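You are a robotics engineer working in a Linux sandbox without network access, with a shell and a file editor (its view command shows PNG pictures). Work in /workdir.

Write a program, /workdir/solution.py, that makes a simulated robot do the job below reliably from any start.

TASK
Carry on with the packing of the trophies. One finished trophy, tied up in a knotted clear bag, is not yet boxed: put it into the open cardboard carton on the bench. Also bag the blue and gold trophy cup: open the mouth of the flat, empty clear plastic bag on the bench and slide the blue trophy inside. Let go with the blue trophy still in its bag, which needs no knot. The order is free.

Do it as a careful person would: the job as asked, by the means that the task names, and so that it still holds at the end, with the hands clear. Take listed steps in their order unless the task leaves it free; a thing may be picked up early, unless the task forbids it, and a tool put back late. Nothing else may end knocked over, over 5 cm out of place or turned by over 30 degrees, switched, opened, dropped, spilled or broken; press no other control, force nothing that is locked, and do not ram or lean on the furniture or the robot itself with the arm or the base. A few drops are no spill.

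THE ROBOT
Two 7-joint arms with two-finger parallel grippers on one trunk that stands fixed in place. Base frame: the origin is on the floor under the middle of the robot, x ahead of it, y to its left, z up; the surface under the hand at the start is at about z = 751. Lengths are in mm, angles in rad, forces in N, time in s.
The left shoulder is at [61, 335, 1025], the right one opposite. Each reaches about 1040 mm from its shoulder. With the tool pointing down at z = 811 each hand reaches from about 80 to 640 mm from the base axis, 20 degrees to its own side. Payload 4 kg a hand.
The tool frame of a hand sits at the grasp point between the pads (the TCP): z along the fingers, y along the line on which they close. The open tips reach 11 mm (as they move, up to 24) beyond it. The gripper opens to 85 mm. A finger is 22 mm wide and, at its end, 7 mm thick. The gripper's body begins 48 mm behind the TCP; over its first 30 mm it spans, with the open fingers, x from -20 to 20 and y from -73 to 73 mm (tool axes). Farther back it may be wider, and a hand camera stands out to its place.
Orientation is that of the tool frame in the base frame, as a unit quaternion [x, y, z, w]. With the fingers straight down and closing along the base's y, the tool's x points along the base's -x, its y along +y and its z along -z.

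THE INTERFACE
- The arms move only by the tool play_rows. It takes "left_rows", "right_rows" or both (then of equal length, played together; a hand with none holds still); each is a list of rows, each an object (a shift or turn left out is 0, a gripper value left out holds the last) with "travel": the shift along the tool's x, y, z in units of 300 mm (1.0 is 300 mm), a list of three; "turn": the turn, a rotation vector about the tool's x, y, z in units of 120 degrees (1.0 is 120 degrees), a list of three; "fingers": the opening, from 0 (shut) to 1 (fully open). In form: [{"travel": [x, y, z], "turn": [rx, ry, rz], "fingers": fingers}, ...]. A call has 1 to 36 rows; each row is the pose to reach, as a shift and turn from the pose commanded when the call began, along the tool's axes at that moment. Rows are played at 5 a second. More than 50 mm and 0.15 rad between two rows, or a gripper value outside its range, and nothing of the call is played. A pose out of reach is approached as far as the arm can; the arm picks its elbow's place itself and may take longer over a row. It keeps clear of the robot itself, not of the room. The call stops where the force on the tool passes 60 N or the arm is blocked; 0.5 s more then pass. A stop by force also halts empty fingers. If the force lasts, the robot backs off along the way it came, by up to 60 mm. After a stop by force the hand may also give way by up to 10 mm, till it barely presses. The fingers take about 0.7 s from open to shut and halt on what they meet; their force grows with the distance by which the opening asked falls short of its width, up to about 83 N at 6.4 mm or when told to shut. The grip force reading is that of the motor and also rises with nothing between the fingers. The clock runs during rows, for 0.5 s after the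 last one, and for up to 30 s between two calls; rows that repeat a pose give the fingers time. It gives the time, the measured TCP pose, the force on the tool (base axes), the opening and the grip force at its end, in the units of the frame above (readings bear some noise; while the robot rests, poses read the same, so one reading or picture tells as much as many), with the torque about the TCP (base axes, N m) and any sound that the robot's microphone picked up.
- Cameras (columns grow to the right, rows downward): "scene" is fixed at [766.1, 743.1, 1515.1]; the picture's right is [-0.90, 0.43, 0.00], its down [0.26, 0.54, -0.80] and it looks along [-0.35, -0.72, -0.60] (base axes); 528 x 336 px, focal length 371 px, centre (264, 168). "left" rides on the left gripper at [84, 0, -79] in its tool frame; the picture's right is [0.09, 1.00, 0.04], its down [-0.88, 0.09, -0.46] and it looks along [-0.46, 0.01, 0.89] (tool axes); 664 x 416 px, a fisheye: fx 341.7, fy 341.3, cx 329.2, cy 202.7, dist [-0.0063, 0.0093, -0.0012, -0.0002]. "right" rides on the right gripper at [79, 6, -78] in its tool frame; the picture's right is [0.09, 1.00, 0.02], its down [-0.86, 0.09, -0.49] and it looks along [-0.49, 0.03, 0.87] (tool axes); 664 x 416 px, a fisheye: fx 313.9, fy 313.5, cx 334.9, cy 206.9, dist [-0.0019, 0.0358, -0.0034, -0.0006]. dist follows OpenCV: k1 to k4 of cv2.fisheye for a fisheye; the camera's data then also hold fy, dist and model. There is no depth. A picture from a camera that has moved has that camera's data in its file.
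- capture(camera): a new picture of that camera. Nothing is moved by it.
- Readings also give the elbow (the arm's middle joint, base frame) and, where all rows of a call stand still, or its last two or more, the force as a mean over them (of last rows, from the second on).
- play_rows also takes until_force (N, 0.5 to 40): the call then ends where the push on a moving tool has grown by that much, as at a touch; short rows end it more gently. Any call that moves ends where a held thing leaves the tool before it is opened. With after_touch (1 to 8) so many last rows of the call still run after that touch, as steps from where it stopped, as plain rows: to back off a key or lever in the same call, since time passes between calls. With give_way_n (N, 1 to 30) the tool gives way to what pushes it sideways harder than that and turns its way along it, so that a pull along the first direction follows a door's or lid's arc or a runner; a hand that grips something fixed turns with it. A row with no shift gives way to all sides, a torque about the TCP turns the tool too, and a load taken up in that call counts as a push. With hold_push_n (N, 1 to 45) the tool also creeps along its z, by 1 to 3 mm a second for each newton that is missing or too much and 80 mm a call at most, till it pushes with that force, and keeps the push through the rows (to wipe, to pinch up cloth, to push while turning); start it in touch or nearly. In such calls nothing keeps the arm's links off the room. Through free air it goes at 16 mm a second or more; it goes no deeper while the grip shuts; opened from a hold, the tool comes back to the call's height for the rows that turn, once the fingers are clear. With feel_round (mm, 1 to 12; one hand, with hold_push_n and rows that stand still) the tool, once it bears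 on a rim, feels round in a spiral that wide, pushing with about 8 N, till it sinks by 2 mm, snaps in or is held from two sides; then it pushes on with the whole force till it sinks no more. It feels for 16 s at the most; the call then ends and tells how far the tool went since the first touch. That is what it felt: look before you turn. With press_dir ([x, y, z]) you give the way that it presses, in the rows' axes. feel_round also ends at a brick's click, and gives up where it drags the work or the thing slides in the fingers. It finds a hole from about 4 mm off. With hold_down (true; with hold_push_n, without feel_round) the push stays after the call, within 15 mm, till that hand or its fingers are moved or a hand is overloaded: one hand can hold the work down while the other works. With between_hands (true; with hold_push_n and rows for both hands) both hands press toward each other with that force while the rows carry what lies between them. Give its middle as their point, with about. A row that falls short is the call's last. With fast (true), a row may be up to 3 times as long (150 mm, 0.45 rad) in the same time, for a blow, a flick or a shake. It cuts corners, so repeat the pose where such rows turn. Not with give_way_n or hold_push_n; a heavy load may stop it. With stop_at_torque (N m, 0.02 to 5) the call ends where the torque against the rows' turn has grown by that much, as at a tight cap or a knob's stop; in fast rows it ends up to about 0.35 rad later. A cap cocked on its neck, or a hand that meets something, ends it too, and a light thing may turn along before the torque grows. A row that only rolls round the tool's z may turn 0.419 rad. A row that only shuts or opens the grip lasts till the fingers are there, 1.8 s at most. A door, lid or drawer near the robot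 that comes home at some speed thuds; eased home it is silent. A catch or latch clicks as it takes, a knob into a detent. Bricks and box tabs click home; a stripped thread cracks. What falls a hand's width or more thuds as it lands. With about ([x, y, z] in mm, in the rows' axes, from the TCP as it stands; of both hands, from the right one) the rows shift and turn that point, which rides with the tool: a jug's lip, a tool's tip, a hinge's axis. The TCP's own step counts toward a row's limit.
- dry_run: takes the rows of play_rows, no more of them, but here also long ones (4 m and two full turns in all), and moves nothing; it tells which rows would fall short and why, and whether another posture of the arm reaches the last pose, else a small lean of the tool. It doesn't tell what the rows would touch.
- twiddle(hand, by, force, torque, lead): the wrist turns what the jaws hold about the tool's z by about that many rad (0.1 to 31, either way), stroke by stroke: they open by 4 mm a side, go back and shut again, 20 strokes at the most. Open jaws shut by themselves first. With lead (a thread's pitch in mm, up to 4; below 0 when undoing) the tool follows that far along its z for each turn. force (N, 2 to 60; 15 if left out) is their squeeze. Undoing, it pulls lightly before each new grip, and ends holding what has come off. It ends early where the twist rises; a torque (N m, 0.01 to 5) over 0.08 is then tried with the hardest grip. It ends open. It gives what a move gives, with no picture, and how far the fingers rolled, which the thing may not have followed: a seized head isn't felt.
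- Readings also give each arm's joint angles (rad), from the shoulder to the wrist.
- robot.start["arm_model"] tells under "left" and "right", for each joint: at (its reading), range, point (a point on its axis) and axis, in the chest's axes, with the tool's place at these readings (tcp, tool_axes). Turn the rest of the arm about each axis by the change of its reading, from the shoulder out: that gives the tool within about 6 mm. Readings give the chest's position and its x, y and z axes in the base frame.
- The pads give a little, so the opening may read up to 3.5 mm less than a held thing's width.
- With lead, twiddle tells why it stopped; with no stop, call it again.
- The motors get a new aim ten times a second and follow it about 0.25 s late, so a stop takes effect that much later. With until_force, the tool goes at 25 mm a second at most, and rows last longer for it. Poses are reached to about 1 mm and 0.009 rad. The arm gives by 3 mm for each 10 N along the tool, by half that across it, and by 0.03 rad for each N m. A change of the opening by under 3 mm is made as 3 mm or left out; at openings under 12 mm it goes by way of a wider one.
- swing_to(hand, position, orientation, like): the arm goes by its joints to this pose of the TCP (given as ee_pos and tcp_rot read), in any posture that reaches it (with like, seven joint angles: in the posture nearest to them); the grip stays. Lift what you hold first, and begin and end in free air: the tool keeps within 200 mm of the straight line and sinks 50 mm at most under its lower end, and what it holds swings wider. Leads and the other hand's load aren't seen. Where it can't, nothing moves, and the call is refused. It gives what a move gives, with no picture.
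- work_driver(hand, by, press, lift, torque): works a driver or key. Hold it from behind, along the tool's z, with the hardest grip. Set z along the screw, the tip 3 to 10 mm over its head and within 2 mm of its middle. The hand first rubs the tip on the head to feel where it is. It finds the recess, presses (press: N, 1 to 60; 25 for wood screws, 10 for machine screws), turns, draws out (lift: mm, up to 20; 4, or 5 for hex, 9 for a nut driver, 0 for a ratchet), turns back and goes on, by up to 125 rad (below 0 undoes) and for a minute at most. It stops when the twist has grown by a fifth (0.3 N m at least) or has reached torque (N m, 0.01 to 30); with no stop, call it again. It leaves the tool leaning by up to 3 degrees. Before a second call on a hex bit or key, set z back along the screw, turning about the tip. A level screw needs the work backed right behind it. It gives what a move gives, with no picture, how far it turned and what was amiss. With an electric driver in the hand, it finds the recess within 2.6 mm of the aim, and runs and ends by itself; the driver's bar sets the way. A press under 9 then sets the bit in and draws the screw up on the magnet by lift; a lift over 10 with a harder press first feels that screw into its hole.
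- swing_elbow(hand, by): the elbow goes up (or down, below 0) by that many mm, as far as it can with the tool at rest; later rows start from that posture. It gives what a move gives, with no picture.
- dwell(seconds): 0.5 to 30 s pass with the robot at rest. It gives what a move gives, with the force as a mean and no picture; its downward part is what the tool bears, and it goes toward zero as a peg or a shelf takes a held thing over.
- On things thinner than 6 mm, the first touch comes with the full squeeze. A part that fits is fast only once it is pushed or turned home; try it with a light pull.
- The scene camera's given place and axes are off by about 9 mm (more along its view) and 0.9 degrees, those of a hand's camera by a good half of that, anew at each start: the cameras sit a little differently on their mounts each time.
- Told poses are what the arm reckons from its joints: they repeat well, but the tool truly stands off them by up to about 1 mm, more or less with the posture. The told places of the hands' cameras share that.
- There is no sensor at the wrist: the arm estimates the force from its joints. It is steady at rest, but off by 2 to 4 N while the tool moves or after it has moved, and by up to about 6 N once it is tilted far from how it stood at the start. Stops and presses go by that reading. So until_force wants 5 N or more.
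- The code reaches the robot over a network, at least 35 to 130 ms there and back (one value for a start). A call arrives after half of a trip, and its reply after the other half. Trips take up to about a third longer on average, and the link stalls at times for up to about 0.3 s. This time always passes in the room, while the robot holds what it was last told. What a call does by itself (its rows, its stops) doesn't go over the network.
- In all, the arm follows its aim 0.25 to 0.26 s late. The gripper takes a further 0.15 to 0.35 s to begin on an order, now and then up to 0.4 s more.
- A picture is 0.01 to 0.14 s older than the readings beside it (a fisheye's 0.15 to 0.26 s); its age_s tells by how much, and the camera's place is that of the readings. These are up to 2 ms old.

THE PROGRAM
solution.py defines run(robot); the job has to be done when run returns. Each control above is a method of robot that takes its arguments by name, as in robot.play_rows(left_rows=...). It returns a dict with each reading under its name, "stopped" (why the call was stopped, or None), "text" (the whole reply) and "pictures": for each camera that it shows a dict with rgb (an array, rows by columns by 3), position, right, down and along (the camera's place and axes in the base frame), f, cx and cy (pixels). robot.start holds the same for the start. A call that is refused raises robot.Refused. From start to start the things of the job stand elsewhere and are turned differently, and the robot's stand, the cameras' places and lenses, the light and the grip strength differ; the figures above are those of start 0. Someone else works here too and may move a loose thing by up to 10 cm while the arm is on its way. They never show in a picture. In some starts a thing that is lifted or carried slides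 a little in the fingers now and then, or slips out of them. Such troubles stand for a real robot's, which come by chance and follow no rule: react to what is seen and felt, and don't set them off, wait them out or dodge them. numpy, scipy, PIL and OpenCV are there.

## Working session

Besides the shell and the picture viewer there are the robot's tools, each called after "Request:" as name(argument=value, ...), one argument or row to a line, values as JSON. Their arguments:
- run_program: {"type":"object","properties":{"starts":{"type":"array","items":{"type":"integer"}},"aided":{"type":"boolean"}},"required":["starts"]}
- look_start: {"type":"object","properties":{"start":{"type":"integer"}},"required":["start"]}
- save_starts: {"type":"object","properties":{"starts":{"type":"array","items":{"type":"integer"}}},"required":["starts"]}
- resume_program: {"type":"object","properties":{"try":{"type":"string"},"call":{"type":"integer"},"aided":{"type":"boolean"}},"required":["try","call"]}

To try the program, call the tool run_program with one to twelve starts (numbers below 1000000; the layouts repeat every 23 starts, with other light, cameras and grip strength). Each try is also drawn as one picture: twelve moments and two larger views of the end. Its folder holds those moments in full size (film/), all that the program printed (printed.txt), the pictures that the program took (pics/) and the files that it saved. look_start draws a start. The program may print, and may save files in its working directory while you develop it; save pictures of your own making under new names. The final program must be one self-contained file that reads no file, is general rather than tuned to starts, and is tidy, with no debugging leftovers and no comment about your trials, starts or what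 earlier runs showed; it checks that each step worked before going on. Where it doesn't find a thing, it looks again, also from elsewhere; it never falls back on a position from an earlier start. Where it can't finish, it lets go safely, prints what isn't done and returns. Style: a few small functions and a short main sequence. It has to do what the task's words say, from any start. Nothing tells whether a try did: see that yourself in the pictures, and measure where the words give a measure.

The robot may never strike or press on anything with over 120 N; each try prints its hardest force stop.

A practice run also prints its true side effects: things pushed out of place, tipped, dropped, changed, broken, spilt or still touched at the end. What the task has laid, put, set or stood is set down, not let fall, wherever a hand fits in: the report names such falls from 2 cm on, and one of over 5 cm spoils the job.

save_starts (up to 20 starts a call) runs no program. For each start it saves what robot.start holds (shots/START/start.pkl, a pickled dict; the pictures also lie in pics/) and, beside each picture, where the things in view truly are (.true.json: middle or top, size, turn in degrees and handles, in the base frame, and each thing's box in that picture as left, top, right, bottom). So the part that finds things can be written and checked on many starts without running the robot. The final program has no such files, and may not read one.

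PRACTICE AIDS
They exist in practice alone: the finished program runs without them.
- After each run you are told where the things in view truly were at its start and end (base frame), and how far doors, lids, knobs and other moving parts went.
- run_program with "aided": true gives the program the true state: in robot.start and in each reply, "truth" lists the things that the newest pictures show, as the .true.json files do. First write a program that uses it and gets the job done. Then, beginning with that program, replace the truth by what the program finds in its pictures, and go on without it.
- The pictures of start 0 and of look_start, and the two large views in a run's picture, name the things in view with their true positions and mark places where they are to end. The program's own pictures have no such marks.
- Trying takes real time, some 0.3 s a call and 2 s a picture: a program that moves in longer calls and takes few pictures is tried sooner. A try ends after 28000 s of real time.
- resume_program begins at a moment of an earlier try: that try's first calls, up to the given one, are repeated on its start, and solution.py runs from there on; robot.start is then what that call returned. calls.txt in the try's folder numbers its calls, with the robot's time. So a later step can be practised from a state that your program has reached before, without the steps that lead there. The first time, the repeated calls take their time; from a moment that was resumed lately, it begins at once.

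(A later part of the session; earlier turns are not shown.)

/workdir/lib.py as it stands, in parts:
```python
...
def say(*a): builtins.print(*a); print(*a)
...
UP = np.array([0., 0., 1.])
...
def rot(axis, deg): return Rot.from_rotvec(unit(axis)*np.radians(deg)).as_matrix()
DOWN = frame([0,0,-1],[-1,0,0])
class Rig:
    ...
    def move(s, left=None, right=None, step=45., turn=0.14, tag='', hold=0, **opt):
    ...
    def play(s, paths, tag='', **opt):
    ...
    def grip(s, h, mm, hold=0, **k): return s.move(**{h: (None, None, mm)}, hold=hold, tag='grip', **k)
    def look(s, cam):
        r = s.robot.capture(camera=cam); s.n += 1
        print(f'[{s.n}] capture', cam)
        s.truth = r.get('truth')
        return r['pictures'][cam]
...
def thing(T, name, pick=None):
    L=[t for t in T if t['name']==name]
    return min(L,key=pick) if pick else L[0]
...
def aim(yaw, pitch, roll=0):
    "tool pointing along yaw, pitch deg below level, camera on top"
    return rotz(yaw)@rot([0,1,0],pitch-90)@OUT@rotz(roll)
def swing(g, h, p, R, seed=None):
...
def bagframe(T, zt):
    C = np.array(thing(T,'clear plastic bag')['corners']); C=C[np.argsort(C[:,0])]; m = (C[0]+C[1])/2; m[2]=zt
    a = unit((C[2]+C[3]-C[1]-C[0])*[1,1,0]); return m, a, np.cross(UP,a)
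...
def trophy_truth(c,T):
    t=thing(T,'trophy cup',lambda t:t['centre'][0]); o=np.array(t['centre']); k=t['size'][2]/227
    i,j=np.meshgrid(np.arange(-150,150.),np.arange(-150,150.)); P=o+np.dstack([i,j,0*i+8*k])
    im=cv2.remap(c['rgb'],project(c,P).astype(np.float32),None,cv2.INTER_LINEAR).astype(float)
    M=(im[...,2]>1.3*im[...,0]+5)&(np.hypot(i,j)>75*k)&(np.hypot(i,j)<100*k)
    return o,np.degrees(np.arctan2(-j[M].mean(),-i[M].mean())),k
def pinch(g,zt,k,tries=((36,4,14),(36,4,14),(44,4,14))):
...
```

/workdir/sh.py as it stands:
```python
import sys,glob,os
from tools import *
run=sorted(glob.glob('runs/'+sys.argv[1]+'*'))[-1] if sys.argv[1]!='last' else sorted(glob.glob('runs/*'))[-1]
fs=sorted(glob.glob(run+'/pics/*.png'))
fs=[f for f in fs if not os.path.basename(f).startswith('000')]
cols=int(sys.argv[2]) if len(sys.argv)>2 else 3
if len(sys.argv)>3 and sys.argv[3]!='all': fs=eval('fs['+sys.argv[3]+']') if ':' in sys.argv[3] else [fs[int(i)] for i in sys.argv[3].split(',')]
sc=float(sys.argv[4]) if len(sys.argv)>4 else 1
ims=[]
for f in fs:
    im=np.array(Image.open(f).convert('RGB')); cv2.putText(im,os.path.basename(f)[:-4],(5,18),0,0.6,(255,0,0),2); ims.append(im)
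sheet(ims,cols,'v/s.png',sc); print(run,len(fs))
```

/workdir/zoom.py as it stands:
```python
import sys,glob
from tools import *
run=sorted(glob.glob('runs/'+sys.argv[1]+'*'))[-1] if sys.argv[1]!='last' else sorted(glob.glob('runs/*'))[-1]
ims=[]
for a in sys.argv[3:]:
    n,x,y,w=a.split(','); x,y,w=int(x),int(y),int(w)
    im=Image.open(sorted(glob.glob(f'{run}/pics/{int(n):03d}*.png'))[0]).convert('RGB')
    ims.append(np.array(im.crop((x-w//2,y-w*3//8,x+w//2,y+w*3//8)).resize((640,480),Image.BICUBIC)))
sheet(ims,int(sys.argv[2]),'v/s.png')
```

View /workdir/v/s.png

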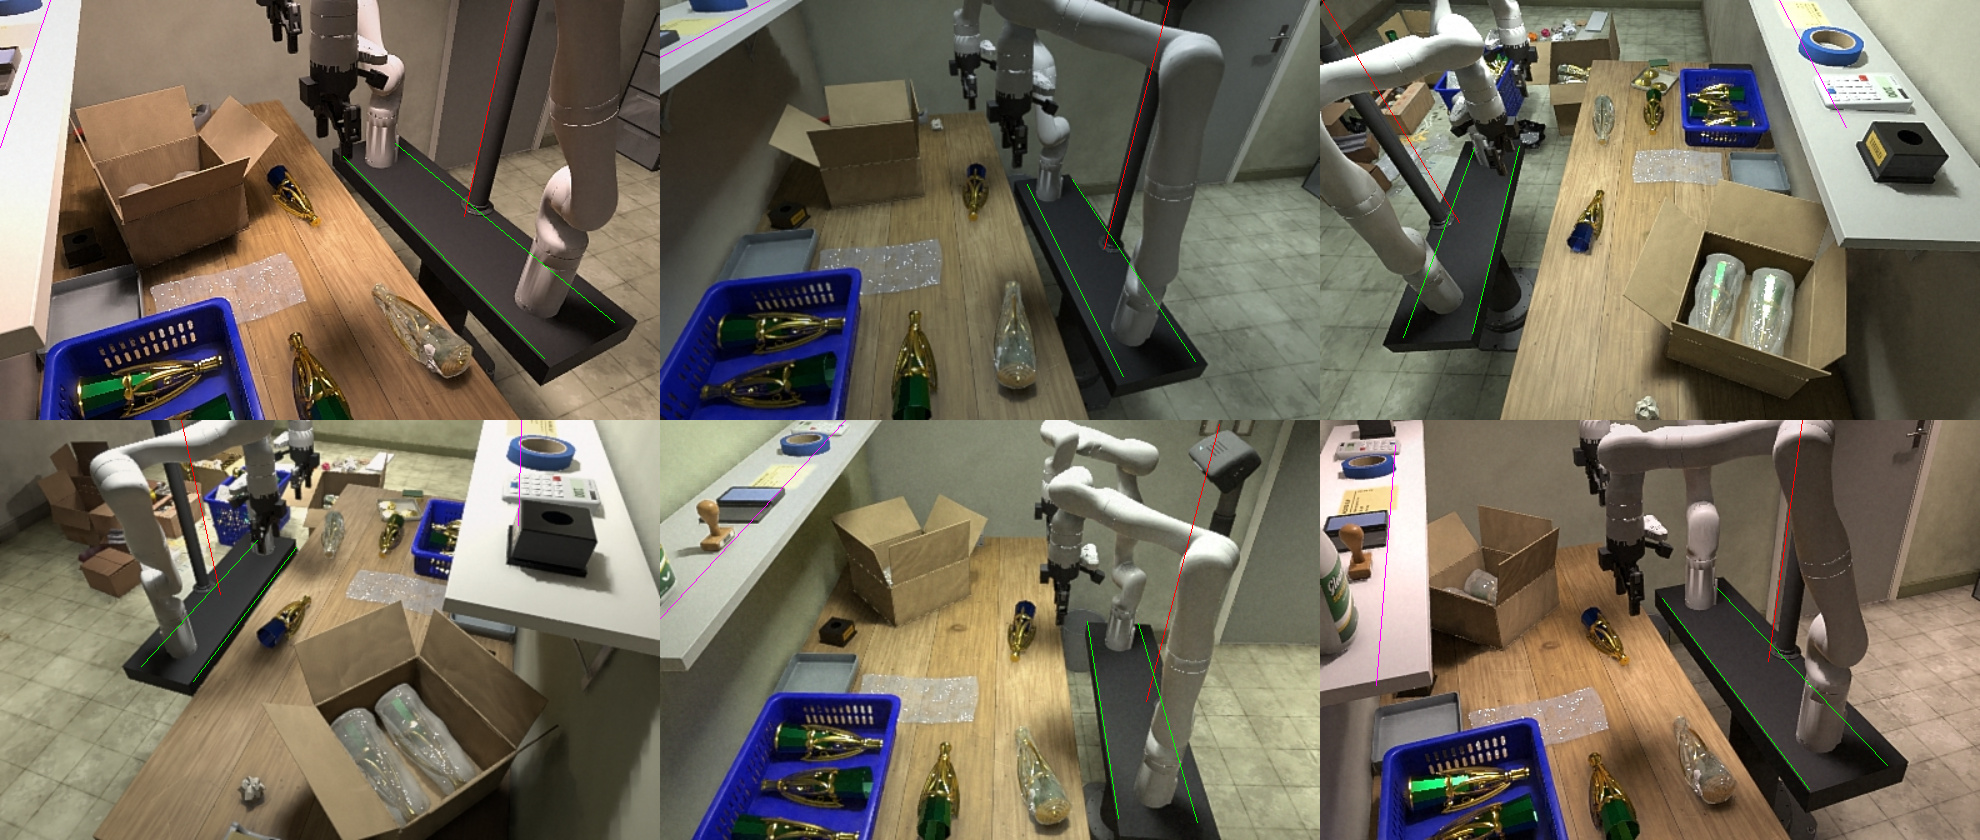

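```bash
cd /workdir; cat >> lib.py <<'E'
def tro(g): return thing(g.truth,'trophy cup',lambda t:np.hypot(t['centre'][0]-450,t['centre'][1]+50))
E
cat > e9.py <<'E'
def run(robot):
    g = Rig(robot); g.truth = T = robot.start['truth']
    zt = thing(T,'packing carton')['foot_top_z'][0]
    m,a,b = bagframe(T,zt)
    c,yaw,k = trophy_truth(robot.start['pictures']['right'],T); L=227*k
    F=aim(yaw,5); u = F[:,2]; rim = c-u*L/2; side=np.cross(UP,u)
    R = aim(yaw+6,20); p = rim - side*31*k
    relR=F.T@R; relp=F.T@(p-rim)
    swing(g,'right',[330,-200,zt+350],aim(20,90))
    g.move(left=(m+[20,0,100], DOWN), right=([380,-340,zt+250],aim(90,60)))
    g.move(right=(p-R[:,2]*70+[0,0,30],R,24))
    g.move(right=(p-R[:,2]*45,R,24))
    g.move(right=(p,R),step=10)
    r=g.grip('right',0,hold=2); say(r['right_opening'],r['right_finger_force'])
    g.move(right=(p+[0,0,120],R),step=25)
    ya=np.degrees(np.arctan2(a[1],a[0]))
    def hand(M,s,pitch,f=None):
        F=aim(ya,pitch); return (M+F[:,2]*(s-L)+F@relp, F@relR, f)
    g.move(right=hand(m+[-50,-60,120],-40,55),step=30,turn=0.1)
    say(g.last['right_joint angles'])
    q,a,b,RL=pinch(g,zt,k)
    def lip(h,fwd,lean):
        RR=rot(b,lean)@RL; return (q+a*fwd+UP*h-RR[:,2]*24, RR, None)
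    g.move(left=lip(110,30,22),step=15)
    def state(s):
        pitch=np.interp(s,[-40,0,90,L+35],[45,40,32,8]); h=np.interp(s,[0,100,L+35],[110,125,100]); fwd=np.interp(s,[0,L+35],[30,10])
        off=np.interp(s,[0,120],[42,48*k]); F=aim(ya,pitch)
        M=q+a*fwd+UP*h-F[:,0]*off-F[:,2]*20
        return lip(h,fwd,22), hand(M,s,pitch)
    g.move(right=state(-40)[1],step=20)
    g.look('left'); g.look('right')
    S=[-40,0,40,80,120,160,200,L,L+35]
    for s0,s1 in zip(S,S[1:]):
        P=[state(s) for s in np.linspace(s0,s1,6)[1:]]
        r=g.play({'left':[x[0] for x in P],'right':[x[1] for x in P]})
        g.look('left'); g.look('right')
        say(round(s1),r['left_opening'],r['left_ft_force'],r['right_opening'],r['right_ft_force'],r['stopped'],round(time.time()-g.t0))
    g.look('scene')
E
cat lib.py e9.py > solution.py
```

```text
(no output)
```

Request:
run_program(
  starts=[14],
  aided=true,
)

```text
start 14: the program ran to its end; ended at 60 s after 49 calls; force stops 0; side effects: bag was pushed out of place; stock cup is still touched; bag is still touched; picture: runs/013_start14/film.png
truly, at the start (base frame, mm): knotted trophy pack middle [315.0, 365.0, 881.0], turned 11.0 degrees; packing carton middle [903.0, -524.0, 934.0], turned -78.0 degrees; trophy cup middle [364.0, -211.0, 890.0], turned 73.0 degrees; clear plastic bag middle [664.0, 95.0, 857.0]
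truly, at the end (base frame, mm): knotted trophy pack middle [315.0, 365.0, 881.0], turned 11.0 degrees; packing carton middle [903.0, -524.0, 934.0], turned -78.0 degrees; trophy cup middle [569.0, 99.0, 898.0], turned -42.0 degrees; clear plastic bag middle [700.0, 124.0, 907.0]; trophy cup middle [543.0, 408.0, 890.0], turned -78.0 degrees; trophy cup middle [835.0, 300.0, 899.0], turned 163.0 degrees; weighing tray middle [965.0, 54.0, 877.0], turned 2.0 degrees
truly, parts that move: packing carton near flap turns from 0 (shut) to 140 (open) degrees: 140.3 at the start, 140.3 to 140.3 on the way, 140.3 at the end
5.1 23.0
[-0.969, -0.677, -0.941, 1.389, -0.67, 1.738, -0.115]
pinch 36 4 1.12 [-1.1, -0.8, 3.4] 0.0 17.1 48
pinch 36 4 1.12 [-0.6, -0.1, 4.2] 1.5 25.0 80
0 1.5 [-0.8, -0.8, 0.9] 3.3 [-1.1, 1.1, -2.2] None 120
40 1.5 [-0.4, 0.8, 1.7] 3.3 [-3.5, 2.6, -1.4] None 132
80 1.5 [-2.1, -0.3, 0.4] 3.3 [-1.5, 1.6, 0.5] None 144
120 1.5 [0.7, -0.1, 1.5] 4.5 [-0.8, 2.3, 0.5] None 160
160 1.5 [6.3, 3.0, -2.9] 5.1 [-4.6, 0.6, 1.2] None 186
200 1.5 [17.6, 6.8, 2.2] 7.5 [-17.4, -5.2, -4.5] None 216
254 1.5 [30.1, 10.0, 1.0] 10.8 [-30.0, -8.2, -2.9] None 234
289 1.5 [5.1, 2.9, -3.2] 8.7 [-5.8, 2.4, 0.9] stopped in row 3 (left hand): the arm was blocked; the commanded pose is now the measured one 253
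```

```bash
cd /workdir; grep -i "reach" $(ls -d runs/* | tail -1)/log.txt | cut -c1-200; python3 sh.py last 6 -19: 0.48
```

```text
runs/013_start14 19
```

View /workdir/v/s.png

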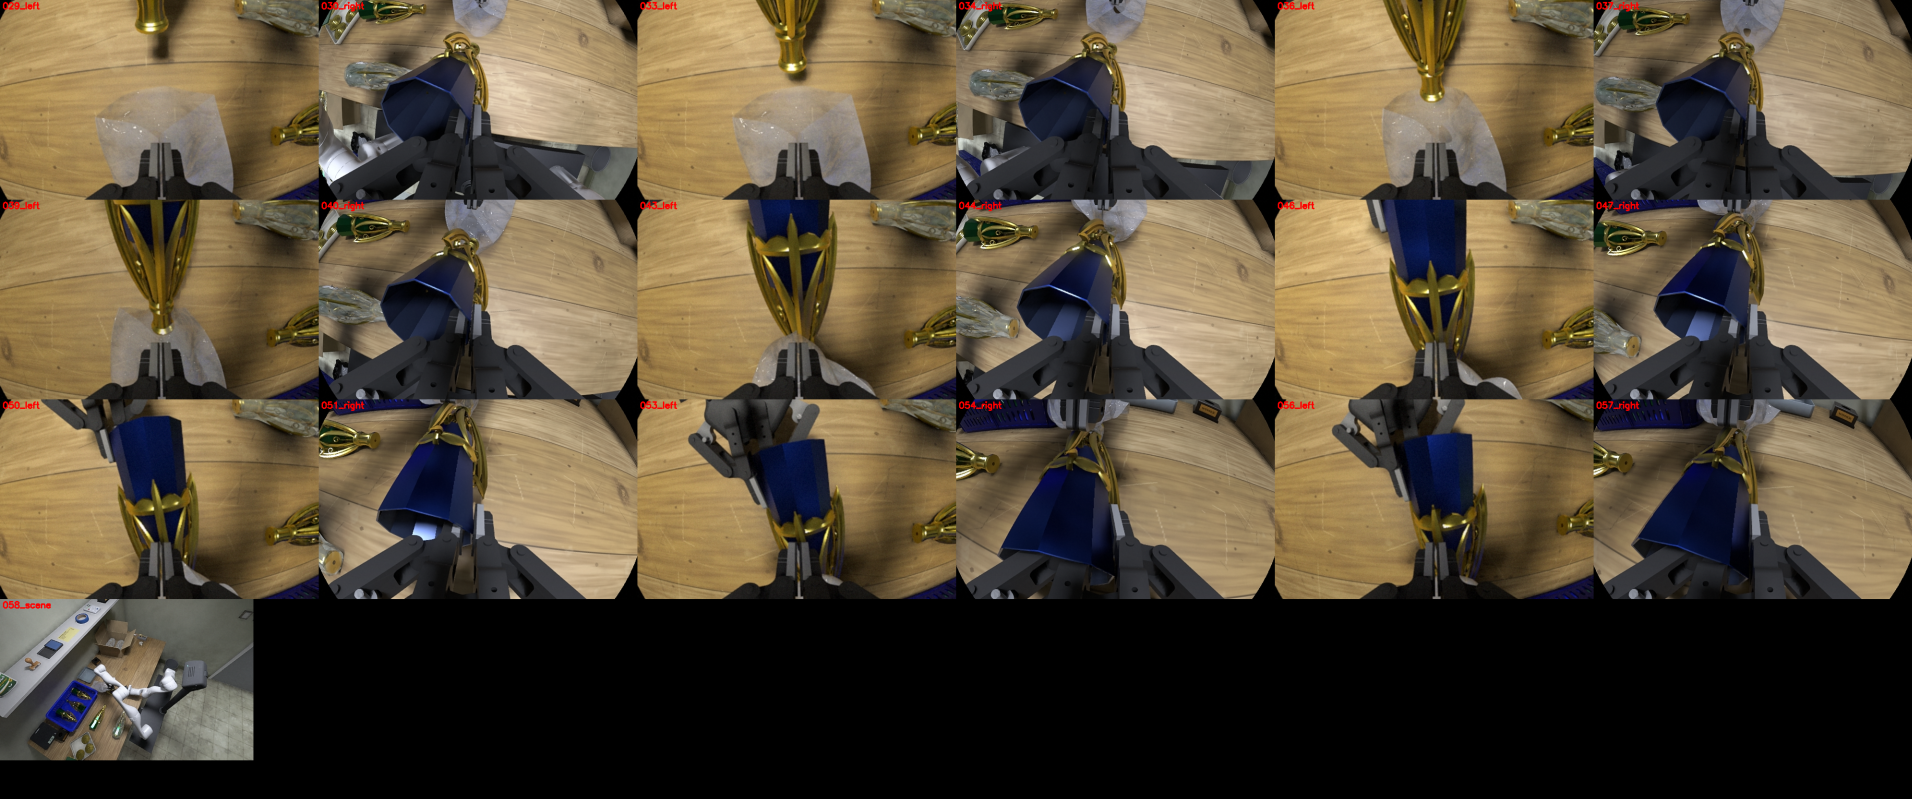

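```bash
cd /workdir; grep -v capture runs/013_start14/log.txt | sed 's/T=\[[^]]*\]//; s/err=\[[^]]*\]//' | cut -c1-130 | sed -n '7,36p'; python3 zoom.py 013 3 36,330,250,400 39,330,250,400 43,330,280,360 44,330,110,300 47,330,110,300 54,330,110,300
```

```text
[5] t=16.3 rt=15  r p=[373.7, -342.2, 902.2]  F=[0.4, -1.0, 0.7]  o=24.0 g=0.1 stop=None
[6] t=18.1 rt=18 grip r p=[373.9, -342.8, 901.5]  F=[1.2, 0.2, -1.7]  o=5.1 g=23.0 stop=None
5.1 23.0
[7] t=19.7 rt=20  r p=[373.7, -342.3, 1022.1]  F=[0.1, 2.5, -2.7]  o=3.3 g=20.6 stop=None
[8] t=24.3 rt=29  r p=[272.7, -19.4, 1215.3]  F=[-1.2, 1.3, -2.0]  o=3.3 g=20.9 stop=None
[-0.969, -0.677, -0.941, 1.389, -0.67, 1.738, -0.115]
[9] t=26.1 rt=32  l p=[503.8, 82.4, 905.1]  F=[1.3, -0.3, -0.1]  o=40.5 g=0.0 stop=None
[10] t=26.9 rt=34  l p=[504.0, 82.4, 883.3]  F=[0.2, 3.5, 0.2]  o=40.8 g=0.1 stop=None
[11] t=28.4 rt=40  l p=[503.7, 82.8, 878.2]  F=[-1.2, -0.8, 2.4]  o=40.8 g=0.1 stop=None
[12] t=30.0 rt=48 grip l p=[504.4, 82.4, 879.4]  F=[-1.1, -0.8, 3.4]  o=0.0 g=17.1 stop=None
pinch 36 4 1.12 [-1.1, -0.8, 3.4] 0.0 17.1 48
[13] t=30.9 rt=53  l p=[503.8, 82.9, 910.0]  F=[1.2, 1.7, -1.2]  o=0.0 g=16.8 stop=stopped in row 3 (left hand): the held thing le
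      stopped in row 3 (left hand): the held thing left the tool; the commanded pose is now the measured one
[15] t=32.7 rt=60  l p=[496.4, 93.6, 904.8]  F=[1.4, 1.2, 0.6]  o=39.9 g=0.1 stop=None
[16] t=33.4 rt=63  l p=[496.5, 92.8, 882.5]  F=[1.0, 2.9, 1.4]  o=39.9 g=0.1 stop=None
[17] t=35.0 rt=70  l p=[496.3, 93.1, 879.9]  F=[-0.3, 1.9, 0.6]  o=39.9 g=0.1 stop=None
[18] t=36.7 rt=80 grip l p=[496.4, 93.2, 879.6]  F=[-0.6, -0.1, 4.2]  o=1.5 g=25.0 stop=None
pinch 36 4 1.12 [-0.6, -0.1, 4.2] 1.5 25.0 80
[19] t=38.1 rt=87  l p=[496.3, 93.6, 933.7]  F=[-1.1, 0.0, 0.8]  o=1.5 g=24.7 stop=None
[21] t=39.7 rt=96  l p=[535.5, 93.0, 985.8]  F=[-2.6, 0.1, 0.2]  o=1.5 g=24.8 stop=None
[22] t=42.1 rt=108  r p=[276.5, 46.8, 1156.0]  F=[-2.3, 1.5, -2.6]  o=3.3 g=20.4 stop=None
[25] t=43.8 rt=118  l p=[535.5, 92.6, 986.0]  F=[-0.8, -0.8, 0.9]  o=1.5 g=24.9 stop=None
[25] t=43.8 rt=118  r p=[291.0, 47.4, 1107.6]  F=[-1.1, 1.1, -2.2]  o=3.3 g=20.7 stop=None
0 1.5 [-0.8, -0.8, 0.9] 3.3 [-1.1, 1.1, -2.2] None 120
[28] t=45.5 rt=130  l p=[533.2, 93.1, 991.6]  F=[-0.4, 0.8, 1.7]  o=1.5 g=25.2 stop=None
[28] t=45.5 rt=130  r p=[309.9, 48.7, 1072.0]  F=[-3.5, 2.6, -1.4]  o=3.3 g=20.4 stop=None
40 1.5 [-0.4, 0.8, 1.7] 3.3 [-3.5, 2.6, -1.4] None 132
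[31] t=47.1 rt=141  l p=[530.0, 92.7, 998.0]  F=[-2.1, -0.3, 0.4]  o=1.5 g=24.8 stop=None
[31] t=47.1 rt=141  r p=[333.4, 50.0, 1040.7]  F=[-1.5, 1.6, 0.5]  o=3.3 g=20.8 stop=None
80 1.5 [-2.1, -0.3, 0.4] 3.3 [-1.5, 1.6, 0.5] None 144
```

View /workdir/v/s.png

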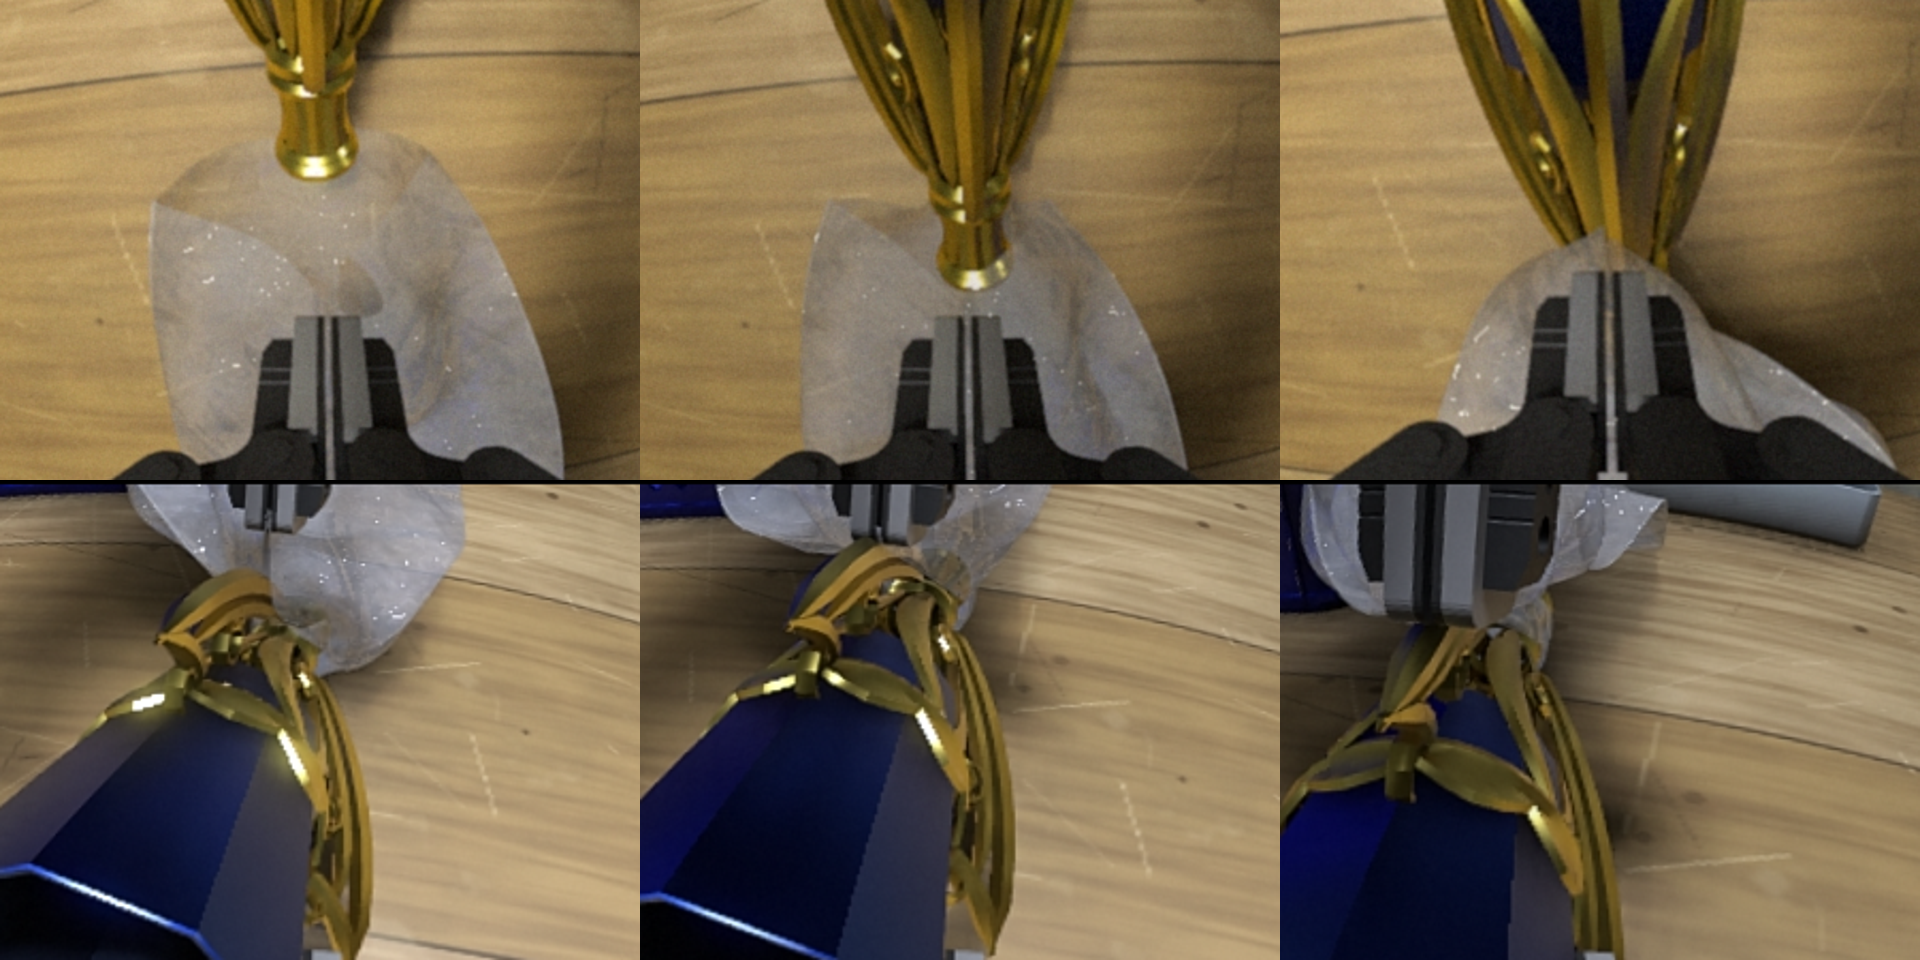

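```bash
cd /workdir; cat > e10.py <<'E'
def run(robot):
    g = Rig(robot)
    def st(t): say(t,g.last['time'],g.last['right_opening'],g.last['right_finger_force'])
    st('start')
    g.grip('right',0,hold=1); st('again')
    g.grip('right',0,hold=4); st('again')
    g.grip('right',1,hold=1); st('1')
    g.grip('right',0,hold=1); st('0')
    g.look('right')
    g.grip('right',13,hold=1); st('13')
    g.look('right')
    g.grip('right',0,hold=1); st('0')
    g.look('right')
    g.move(right=(g.cmd['right'][0]+[0,0,100],None),step=20); st('lift')
    g.look('right'); say(tro(g))
E
cat lib.py e10.py > solution.py
```

```text
(no output)
```

Request:
resume_program(
  try="013_start14",
  call=6,
  aided=true,
)

```text
start 14: the program ran to its end; ended at 27 s after 11 calls; force stops 0; side effects: stock cup is still touched; stock cup lies mostly off the cloth; picture: runs/014_start14/film.png
truly, at the start (base frame, mm): knotted trophy pack middle [315.0, 365.0, 881.0], turned 11.0 degrees; packing carton middle [903.0, -524.0, 934.0], turned -78.0 degrees; trophy cup middle [364.0, -211.0, 890.0], turned 73.0 degrees; clear plastic bag middle [664.0, 95.0, 857.0]
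truly, at the end (base frame, mm): knotted trophy pack middle [315.0, 365.0, 881.0], turned 11.0 degrees; packing carton middle [903.0, -524.0, 934.0], turned -78.0 degrees; trophy cup middle [362.0, -214.0, 968.0], turned 84.0 degrees; clear plastic bag middle [664.0, 95.0, 857.0]; trophy cup middle [543.0, 408.0, 890.0], turned -78.0 degrees; packing carton near flap middle [690.0, -570.0, 1071.0], turned to 140.3 degrees (shut 0.0, open 140.0); trophy cup middle [835.0, 300.0, 899.0], turned 163.0 degrees
truly, parts that move: packing carton near flap turns from 0 (shut) to 140 (open) degrees: 140.3 at the start, 140.3 to 140.3 on the way, 140.3 at the end
start 18.1 5.1 22.6
again 19.1 5.1 22.9
again 20.6 5.1 22.6
1 21.6 5.1 23.1
0 22.5 5.1 22.3
13 23.9 12.9 0.0
0 25.4 5.1 22.8
lift 27.0 3.3 20.7
{'name': 'trophy cup', 'centre': [361.0, -214.0, 968.0], 'size': [94.0, 99.0, 254.0], 'yaw': 84.0, 'tilt': 72, 'foot_top_z': [883.0, 1053.0]}
```

```bash
cd /workdir; cat > e10.py <<'E'
def run(robot):
    g = Rig(robot)
    def st(t): say(t,g.last['time'],g.last['right_opening'],g.last['right_finger_force'],g.last['right_ft_force'])
    p,R=g.cmd['right']
    for w in (45,70,9):
        g.grip('right',w,hold=1); g.grip('right',0,hold=2); st(w)
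    g.grip('right',24,hold=1); g.play({'right':[(p,R,f) for f in (20,16,12,8,4,0,0,0,0)]}); st('ramp')
    g.grip('right',24,hold=1); g.grip('right',2,hold=2); st('to 2'); g.grip('right',0,hold=2); st('then 0')
    g.grip('right',24,hold=1); g.play({'right':[(p+[0,0,i*.2],R,0) for i in range(1,9)]}); st('moving')
    g.grip('right',24,hold=1); g.move(right=(p+R[:,2]*10+[0,0,3],R)); g.grip('right',0,hold=2); st('deeper')
    g.look('right')
    g.grip('right',24,hold=1); g.move(right=(p+R[:,2]*10+[0,0,10],R)); g.grip('right',0,hold=2); st('deeper higher')
    g.look('right')
    g.move(right=(g.cmd['right'][0]+[0,0,100],None),step=20); st('lift')
    g.look('right'); say(tro(g))
E
cat lib.py e10.py > solution.py
```

```text
(no output)
```

Request:
resume_program(
  try="013_start14",
  call=6,
  aided=true,
)

```text
start 14: the program ran to its end; ended at 50 s after 23 calls; force stops 0; side effects: stock cup is still touched; stock cup lies mostly off the cloth; picture: runs/015_start14/film.png
truly, at the start (base frame, mm): knotted trophy pack middle [315.0, 365.0, 881.0], turned 11.0 degrees; packing carton middle [903.0, -524.0, 934.0], turned -78.0 degrees; trophy cup middle [364.0, -211.0, 890.0], turned 73.0 degrees; clear plastic bag middle [664.0, 95.0, 857.0]
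truly, at the end (base frame, mm): knotted trophy pack middle [315.0, 365.0, 881.0], turned 11.0 degrees; packing carton middle [903.0, -524.0, 934.0], turned -78.0 degrees; trophy cup middle [363.0, -207.0, 998.0], turned 16.0 degrees; clear plastic bag middle [664.0, 95.0, 857.0]; trophy cup middle [543.0, 408.0, 890.0], turned -78.0 degrees; trophy cup middle [835.0, 300.0, 899.0], turned 163.0 degrees; packing carton near flap middle [690.0, -570.0, 1071.0], turned to 140.3 degrees (shut 0.0, open 140.0)
truly, parts that move: packing carton near flap turns from 0 (shut) to 140 (open) degrees: 140.3 at the start, 140.3 to 140.3 on the way, 140.3 at the end
45 21.4 5.7 22.7 [1.9, 1.6, -0.6]
70 25.1 5.1 22.9 [-0.6, 1.4, -0.1]
9 28.3 5.1 22.6 [-0.5, 1.4, 0.0]
ramp 32.2 5.1 23.3 [-0.6, 1.4, 0.0]
to 2 35.9 5.1 22.4 [-0.7, 0.9, -0.1]
then 0 37.1 5.1 22.6 [-0.6, 1.0, -0.1]
moving 41.0 5.1 22.3 [0.0, 2.5, 1.1]
deeper 44.8 6.0 24.5 [0.9, 2.2, 0.0]
deeper higher 48.8 7.2 24.7 [-0.3, 2.5, -0.6]
lift 50.4 7.2 24.8 [1.3, 0.9, -0.8]
{'name': 'trophy cup', 'centre': [363.0, -207.0, 998.0], 'size': [94.0, 99.0, 254.0], 'yaw': 16.0, 'tilt': 83, 'foot_top_z': [925.0, 1071.0]}
```

```bash
cd /workdir; cat > e9.py <<'E'
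def run(robot):
    g = Rig(robot); g.truth = T = robot.start['truth']
    zt = thing(T,'packing carton')['foot_top_z'][0]
    m,a,b = bagframe(T,zt)
    c,yaw,k = trophy_truth(robot.start['pictures']['right'],T); L=227*k
    F=aim(yaw,5); u = F[:,2]; rim = c-u*L/2; side=np.cross(UP,u)
    R = aim(yaw+6,20); p = rim - side*30*k + R[:,2]*10+UP*7
    relR=F.T@R; relp=F.T@(p-rim)
    swing(g,'right',[330,-200,zt+350],aim(20,90))
    g.move(left=(m+[20,0,100], DOWN), right=([380,-340,zt+250],aim(90,60)))
    g.move(right=(p-R[:,2]*80+[0,0,30],R,24))
    g.move(right=(p-R[:,2]*55,R,24))
    g.move(right=(p,R),step=10)
    r=g.grip('right',0,hold=2); say(r['right_opening'],r['right_finger_force'])
    g.move(right=(p+[0,0,120],R),step=25)
    ya=np.degrees(np.arctan2(a[1],a[0]))
    def hand(M,s,pitch,f=None):
        F=aim(ya,pitch); return (M+F[:,2]*(s-L)+F@relp, F@relR, f)
    g.move(right=hand(m+[-50,-60,120],-40,55),step=30,turn=0.1)
    q,a,b,RL=pinch(g,zt,k,((42,4,14),)*3)
    say(repr(dict(zt=zt,k=k,q=q.tolist(),a=a.tolist(),ya=ya,relp=relp.tolist(),relq=Rot.from_matrix(relR).as_quat().tolist())))
    def lip(h,fwd,lean):
        RR=rot(b,lean)@RL; return (q+a*fwd+UP*h-RR[:,2]*24, RR, None)
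    def state(s):
        pitch=np.interp(s,[-40,0,60,130,L+35],[33,25,15,8,5]); h=np.interp(s,[0,100,L+35],[110,120,110]); fwd=np.interp(s,[0,100,L+35],[60,60,10])
        off=np.interp(s,[0,60,150],[30,30,47*k]); F=aim(ya,pitch)
        M=q+a*fwd+UP*h-F[:,0]*off-F[:,2]*22
        return lip(h,fwd,np.interp(s,[0,L],[10,22])), hand(M,s,pitch)
    g.move(left=state(-40)[0],step=15)
    g.move(right=state(-40)[1],step=20)
    g.look('left'); g.look('right'); say(g.n,tro(g))
    S=[-40,0,40,80,120,160,200,L,L+35]
    for s0,s1 in zip(S,S[1:]):
        P=[state(s) for s in np.linspace(s0,s1,6)[1:]]
        r=g.play({'left':[x[0] for x in P],'right':[x[1] for x in P]})
        g.look('left'); g.look('right')
        say(round(s1),r['left_opening'],r['left_ft_force'],r['right_opening'],r['right_ft_force'],r['stopped'],round(time.time()-g.t0))
        if r['left_ft_force'][0]>10: break
E
cat lib.py e9.py > solution.py
```

```text
(no output)
```

Request:
run_program(
  starts=[14,20],
  aided=true,
)

```text
start 14: the program ran to its end; ended at 60 s after 42 calls; force stops 0; side effects: bag was pushed out of place; stock cup is still touched; bag is still touched; picture: runs/016_start14/film.png
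truly, at the start (base frame, mm): knotted trophy pack middle [315.0, 365.0, 881.0], turned 11.0 degrees; packing carton middle [903.0, -524.0, 934.0], turned -78.0 degrees; trophy cup middle [364.0, -211.0, 890.0], turned 73.0 degrees; clear plastic bag middle [664.0, 95.0, 857.0]
truly, at the end (base frame, mm): knotted trophy pack middle [315.0, 365.0, 881.0], turned 11.0 degrees; packing carton middle [903.0, -524.0, 934.0], turned -78.0 degrees; trophy cup middle [652.0, 92.0, 915.0], turned -66.0 degrees; clear plastic bag middle [658.0, 72.0, 902.0]; trophy cup middle [543.0, 408.0, 890.0], turned -78.0 degrees; trophy cup middle [835.0, 300.0, 899.0], turned 163.0 degrees; weighing tray middle [965.0, 55.0, 877.0], turned 2.0 degrees
truly, parts that move: packing carton near flap turns from 0 (shut) to 140 (open) degrees: 140.3 at the start, 140.3 to 140.3 on the way, 140.3 at the end
7.2 24.8
pinch 42 4 1.12 [-1.3, -0.3, 3.8] 1.5 6.1 66
{'zt': 855.0, 'k': 1.118942731277533, 'q': [503.98531062853226, 82.64116037265478, 855.0], 'a': [0.9989507591808753, 0.04579716947534099, 0.0], 'ya': np.float64(2.6249026404811415), 'relp': [4.380685889380309, 32.45829823506225, 8.997886605512893], 'relq': [0.05109538510878955, -0.13034731060999627, -0.011327574164304192, 0.9900861206485413]}
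18 {'name': 'trophy cup', 'centre': [395.0, 80.0, 1047.0], 'size': [94.0, 99.0, 254.0], 'yaw': -17.0, 'tilt': 55, 'foot_top_z': [929.0, 1166.0]}
0 1.5 [-0.2, -0.5, 0.5] 7.2 [1.0, 1.6, -1.1] None 117
40 1.5 [-0.5, 1.3, 1.9] 7.2 [0.2, 0.1, -1.4] None 147
80 1.5 [0.1, 0.3, 0.1] 7.2 [0.3, 1.9, -3.3] None 181
120 1.5 [1.1, 0.9, -0.2] 7.2 [-0.8, 2.4, -4.2] None 200
160 1.5 [0.1, -0.1, 1.0] 7.2 [1.0, 1.0, -1.3] None 217
200 1.5 [6.4, 1.9, 1.0] 7.2 [-5.9, 1.6, -1.6] None 233
254 1.5 [3.5, 2.7, -0.7] 8.7 [-6.5, -0.2, -3.4] None 253
289 1.5 [-0.3, 1.3, 0.2] 7.2 [0.6, 2.8, -2.4] None 269

start 20: the program crashed; ended at 55 s after 34 calls; force stops 0; side effects: bag was pushed out of place; stock cup is still touched; bag is still touched; picture: runs/016_start20/film.png
truly, at the start (base frame, mm): knotted trophy pack middle [315.0, 308.0, 778.0], turned 22.0 degrees; packing carton middle [787.0, -498.0, 826.0], turned -180.0 degrees; trophy cup middle [380.0, -179.0, 787.0], turned 96.0 degrees; clear plastic bag middle [633.0, 113.0, 757.0]; trophy cup middle [506.0, 386.0, 787.0], turned -74.0 degrees; packing carton right flap middle [624.0, -498.0, 968.0], turned to 104.0 degrees (shut 0.0, open 110.0); packing carton near flap middle [786.0, -302.0, 949.0], turned to 140.1 degrees (shut 0.0, open 140.0)
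truly, at the end (base frame, mm): knotted trophy pack middle [315.0, 308.0, 778.0], turned 22.0 degrees; packing carton middle [787.0, -498.0, 826.0], turned -180.0 degrees; trophy cup middle [513.0, 99.0, 848.0], turned -43.0 degrees; clear plastic bag middle [658.0, 97.0, 800.0]; trophy cup middle [506.0, 386.0, 787.0], turned -74.0 degrees; trophy cup middle [774.0, 307.0, 795.0], turned 167.0 degrees; weighing tray middle [905.0, 95.0, 773.0], turned 6.0 degrees; shallow crate middle [765.0, 424.0, 807.0], turned 6.0 degrees; trophy cup middle [768.0, 424.0, 795.0], turned -3.0 degrees; trophy lid middle [893.0, 320.0, 799.0], turned 167.0 degrees; trophy base middle [918.0, -86.0, 778.0], turned -81.0 degrees
truly, parts that move: packing carton right flap turns from 0 (shut) to 110 (open) degrees: 104 at the start, 104 to 104 on the way, 104 at the end; packing carton near flap turns from 0 (shut) to 140 (open) degrees: 140.1 at the start, 140.1 to 140.1 on the way, 140.1 at the end
7.2 94.4
pinch 42 4 1.01 [0.9, 1.5, 3.7] 1.7 9.8 70
{'zt': 755.0, 'k': 1.0088105726872247, 'q': [492.41273312058706, 93.06072326673252, 755.0], 'a': [0.9937666514705034, 0.11148023333803724, 0.0], 'ya': np.float64(6.40065156818942), 'relp': [4.38068588938031, 29.166906060750247, 8.997886605512907], 'relq': [0.051095385108789554, -0.13034731060999633, -0.011327574164304195, 0.9900861206485413]}
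18 {'name': 'trophy cup', 'centre': [391.0, 83.0, 944.0], 'size': [85.0, 89.0, 229.0], 'yaw': -19.0, 'tilt': 56, 'foot_top_z': [836.0, 1052.0]}
0 1.7 [0.7, -0.6, 0.2] 7.2 [-1.7, -1.5, 1.1] None 136
40 1.7 [1.1, 0.1, 0.1] 7.2 [-0.7, -1.3, 1.8] None 167
80 1.7 [0.2, 0.5, -0.6] 7.2 [-2.5, -0.5, 1.4] None 184
120 1.7 [3.7, 0.3, 2.1] 7.2 [-3.5, -0.7, -0.7] None 198
160 1.7 [5.5, 0.2, 2.1] 7.2 [-6.4, -2.6, -0.3] None 207
Traceback (most recent call last):
  File "solution.py", line 180, in run
    r=g.play({'left':[x[0] for x in P],'right':[x[1] for x in P]})
  File "solution.py", line 50, in play
    s.last = s.robot.play_rows(**args, **opt); s.n += 1
             ~~~~~~~~~~~~~~~~~^^^^^^^^^^^^^^^
Refused: row 1 steps farther than a row can; nothing moved
```

```bash
cd /workdir; grep -i "reach" runs/016*/log.txt | cut -c1-200; python3 sh.py 016_start14 6 -18: 0.48; cp v/s.png v/a.png;  python3 sh.py 016_start20 6 -18: 0.48
```

```text
runs/016_start20/log.txt:      right hand out of reach, approached as far as the arm can: row 4 (row 4: joint 3, 7 at its end (1 is at the shoulder); short by 9.0 mm and 0.017 rad)
runs/016_start20/log.txt:      right hand out of reach, approached as far as the arm can: row 1 (row 1: joint 3, 7 at its end (1 is at the shoulder); short by 21.0 mm and 0.052 rad)
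runs/016_start14 18
runs/016_start20 13
```

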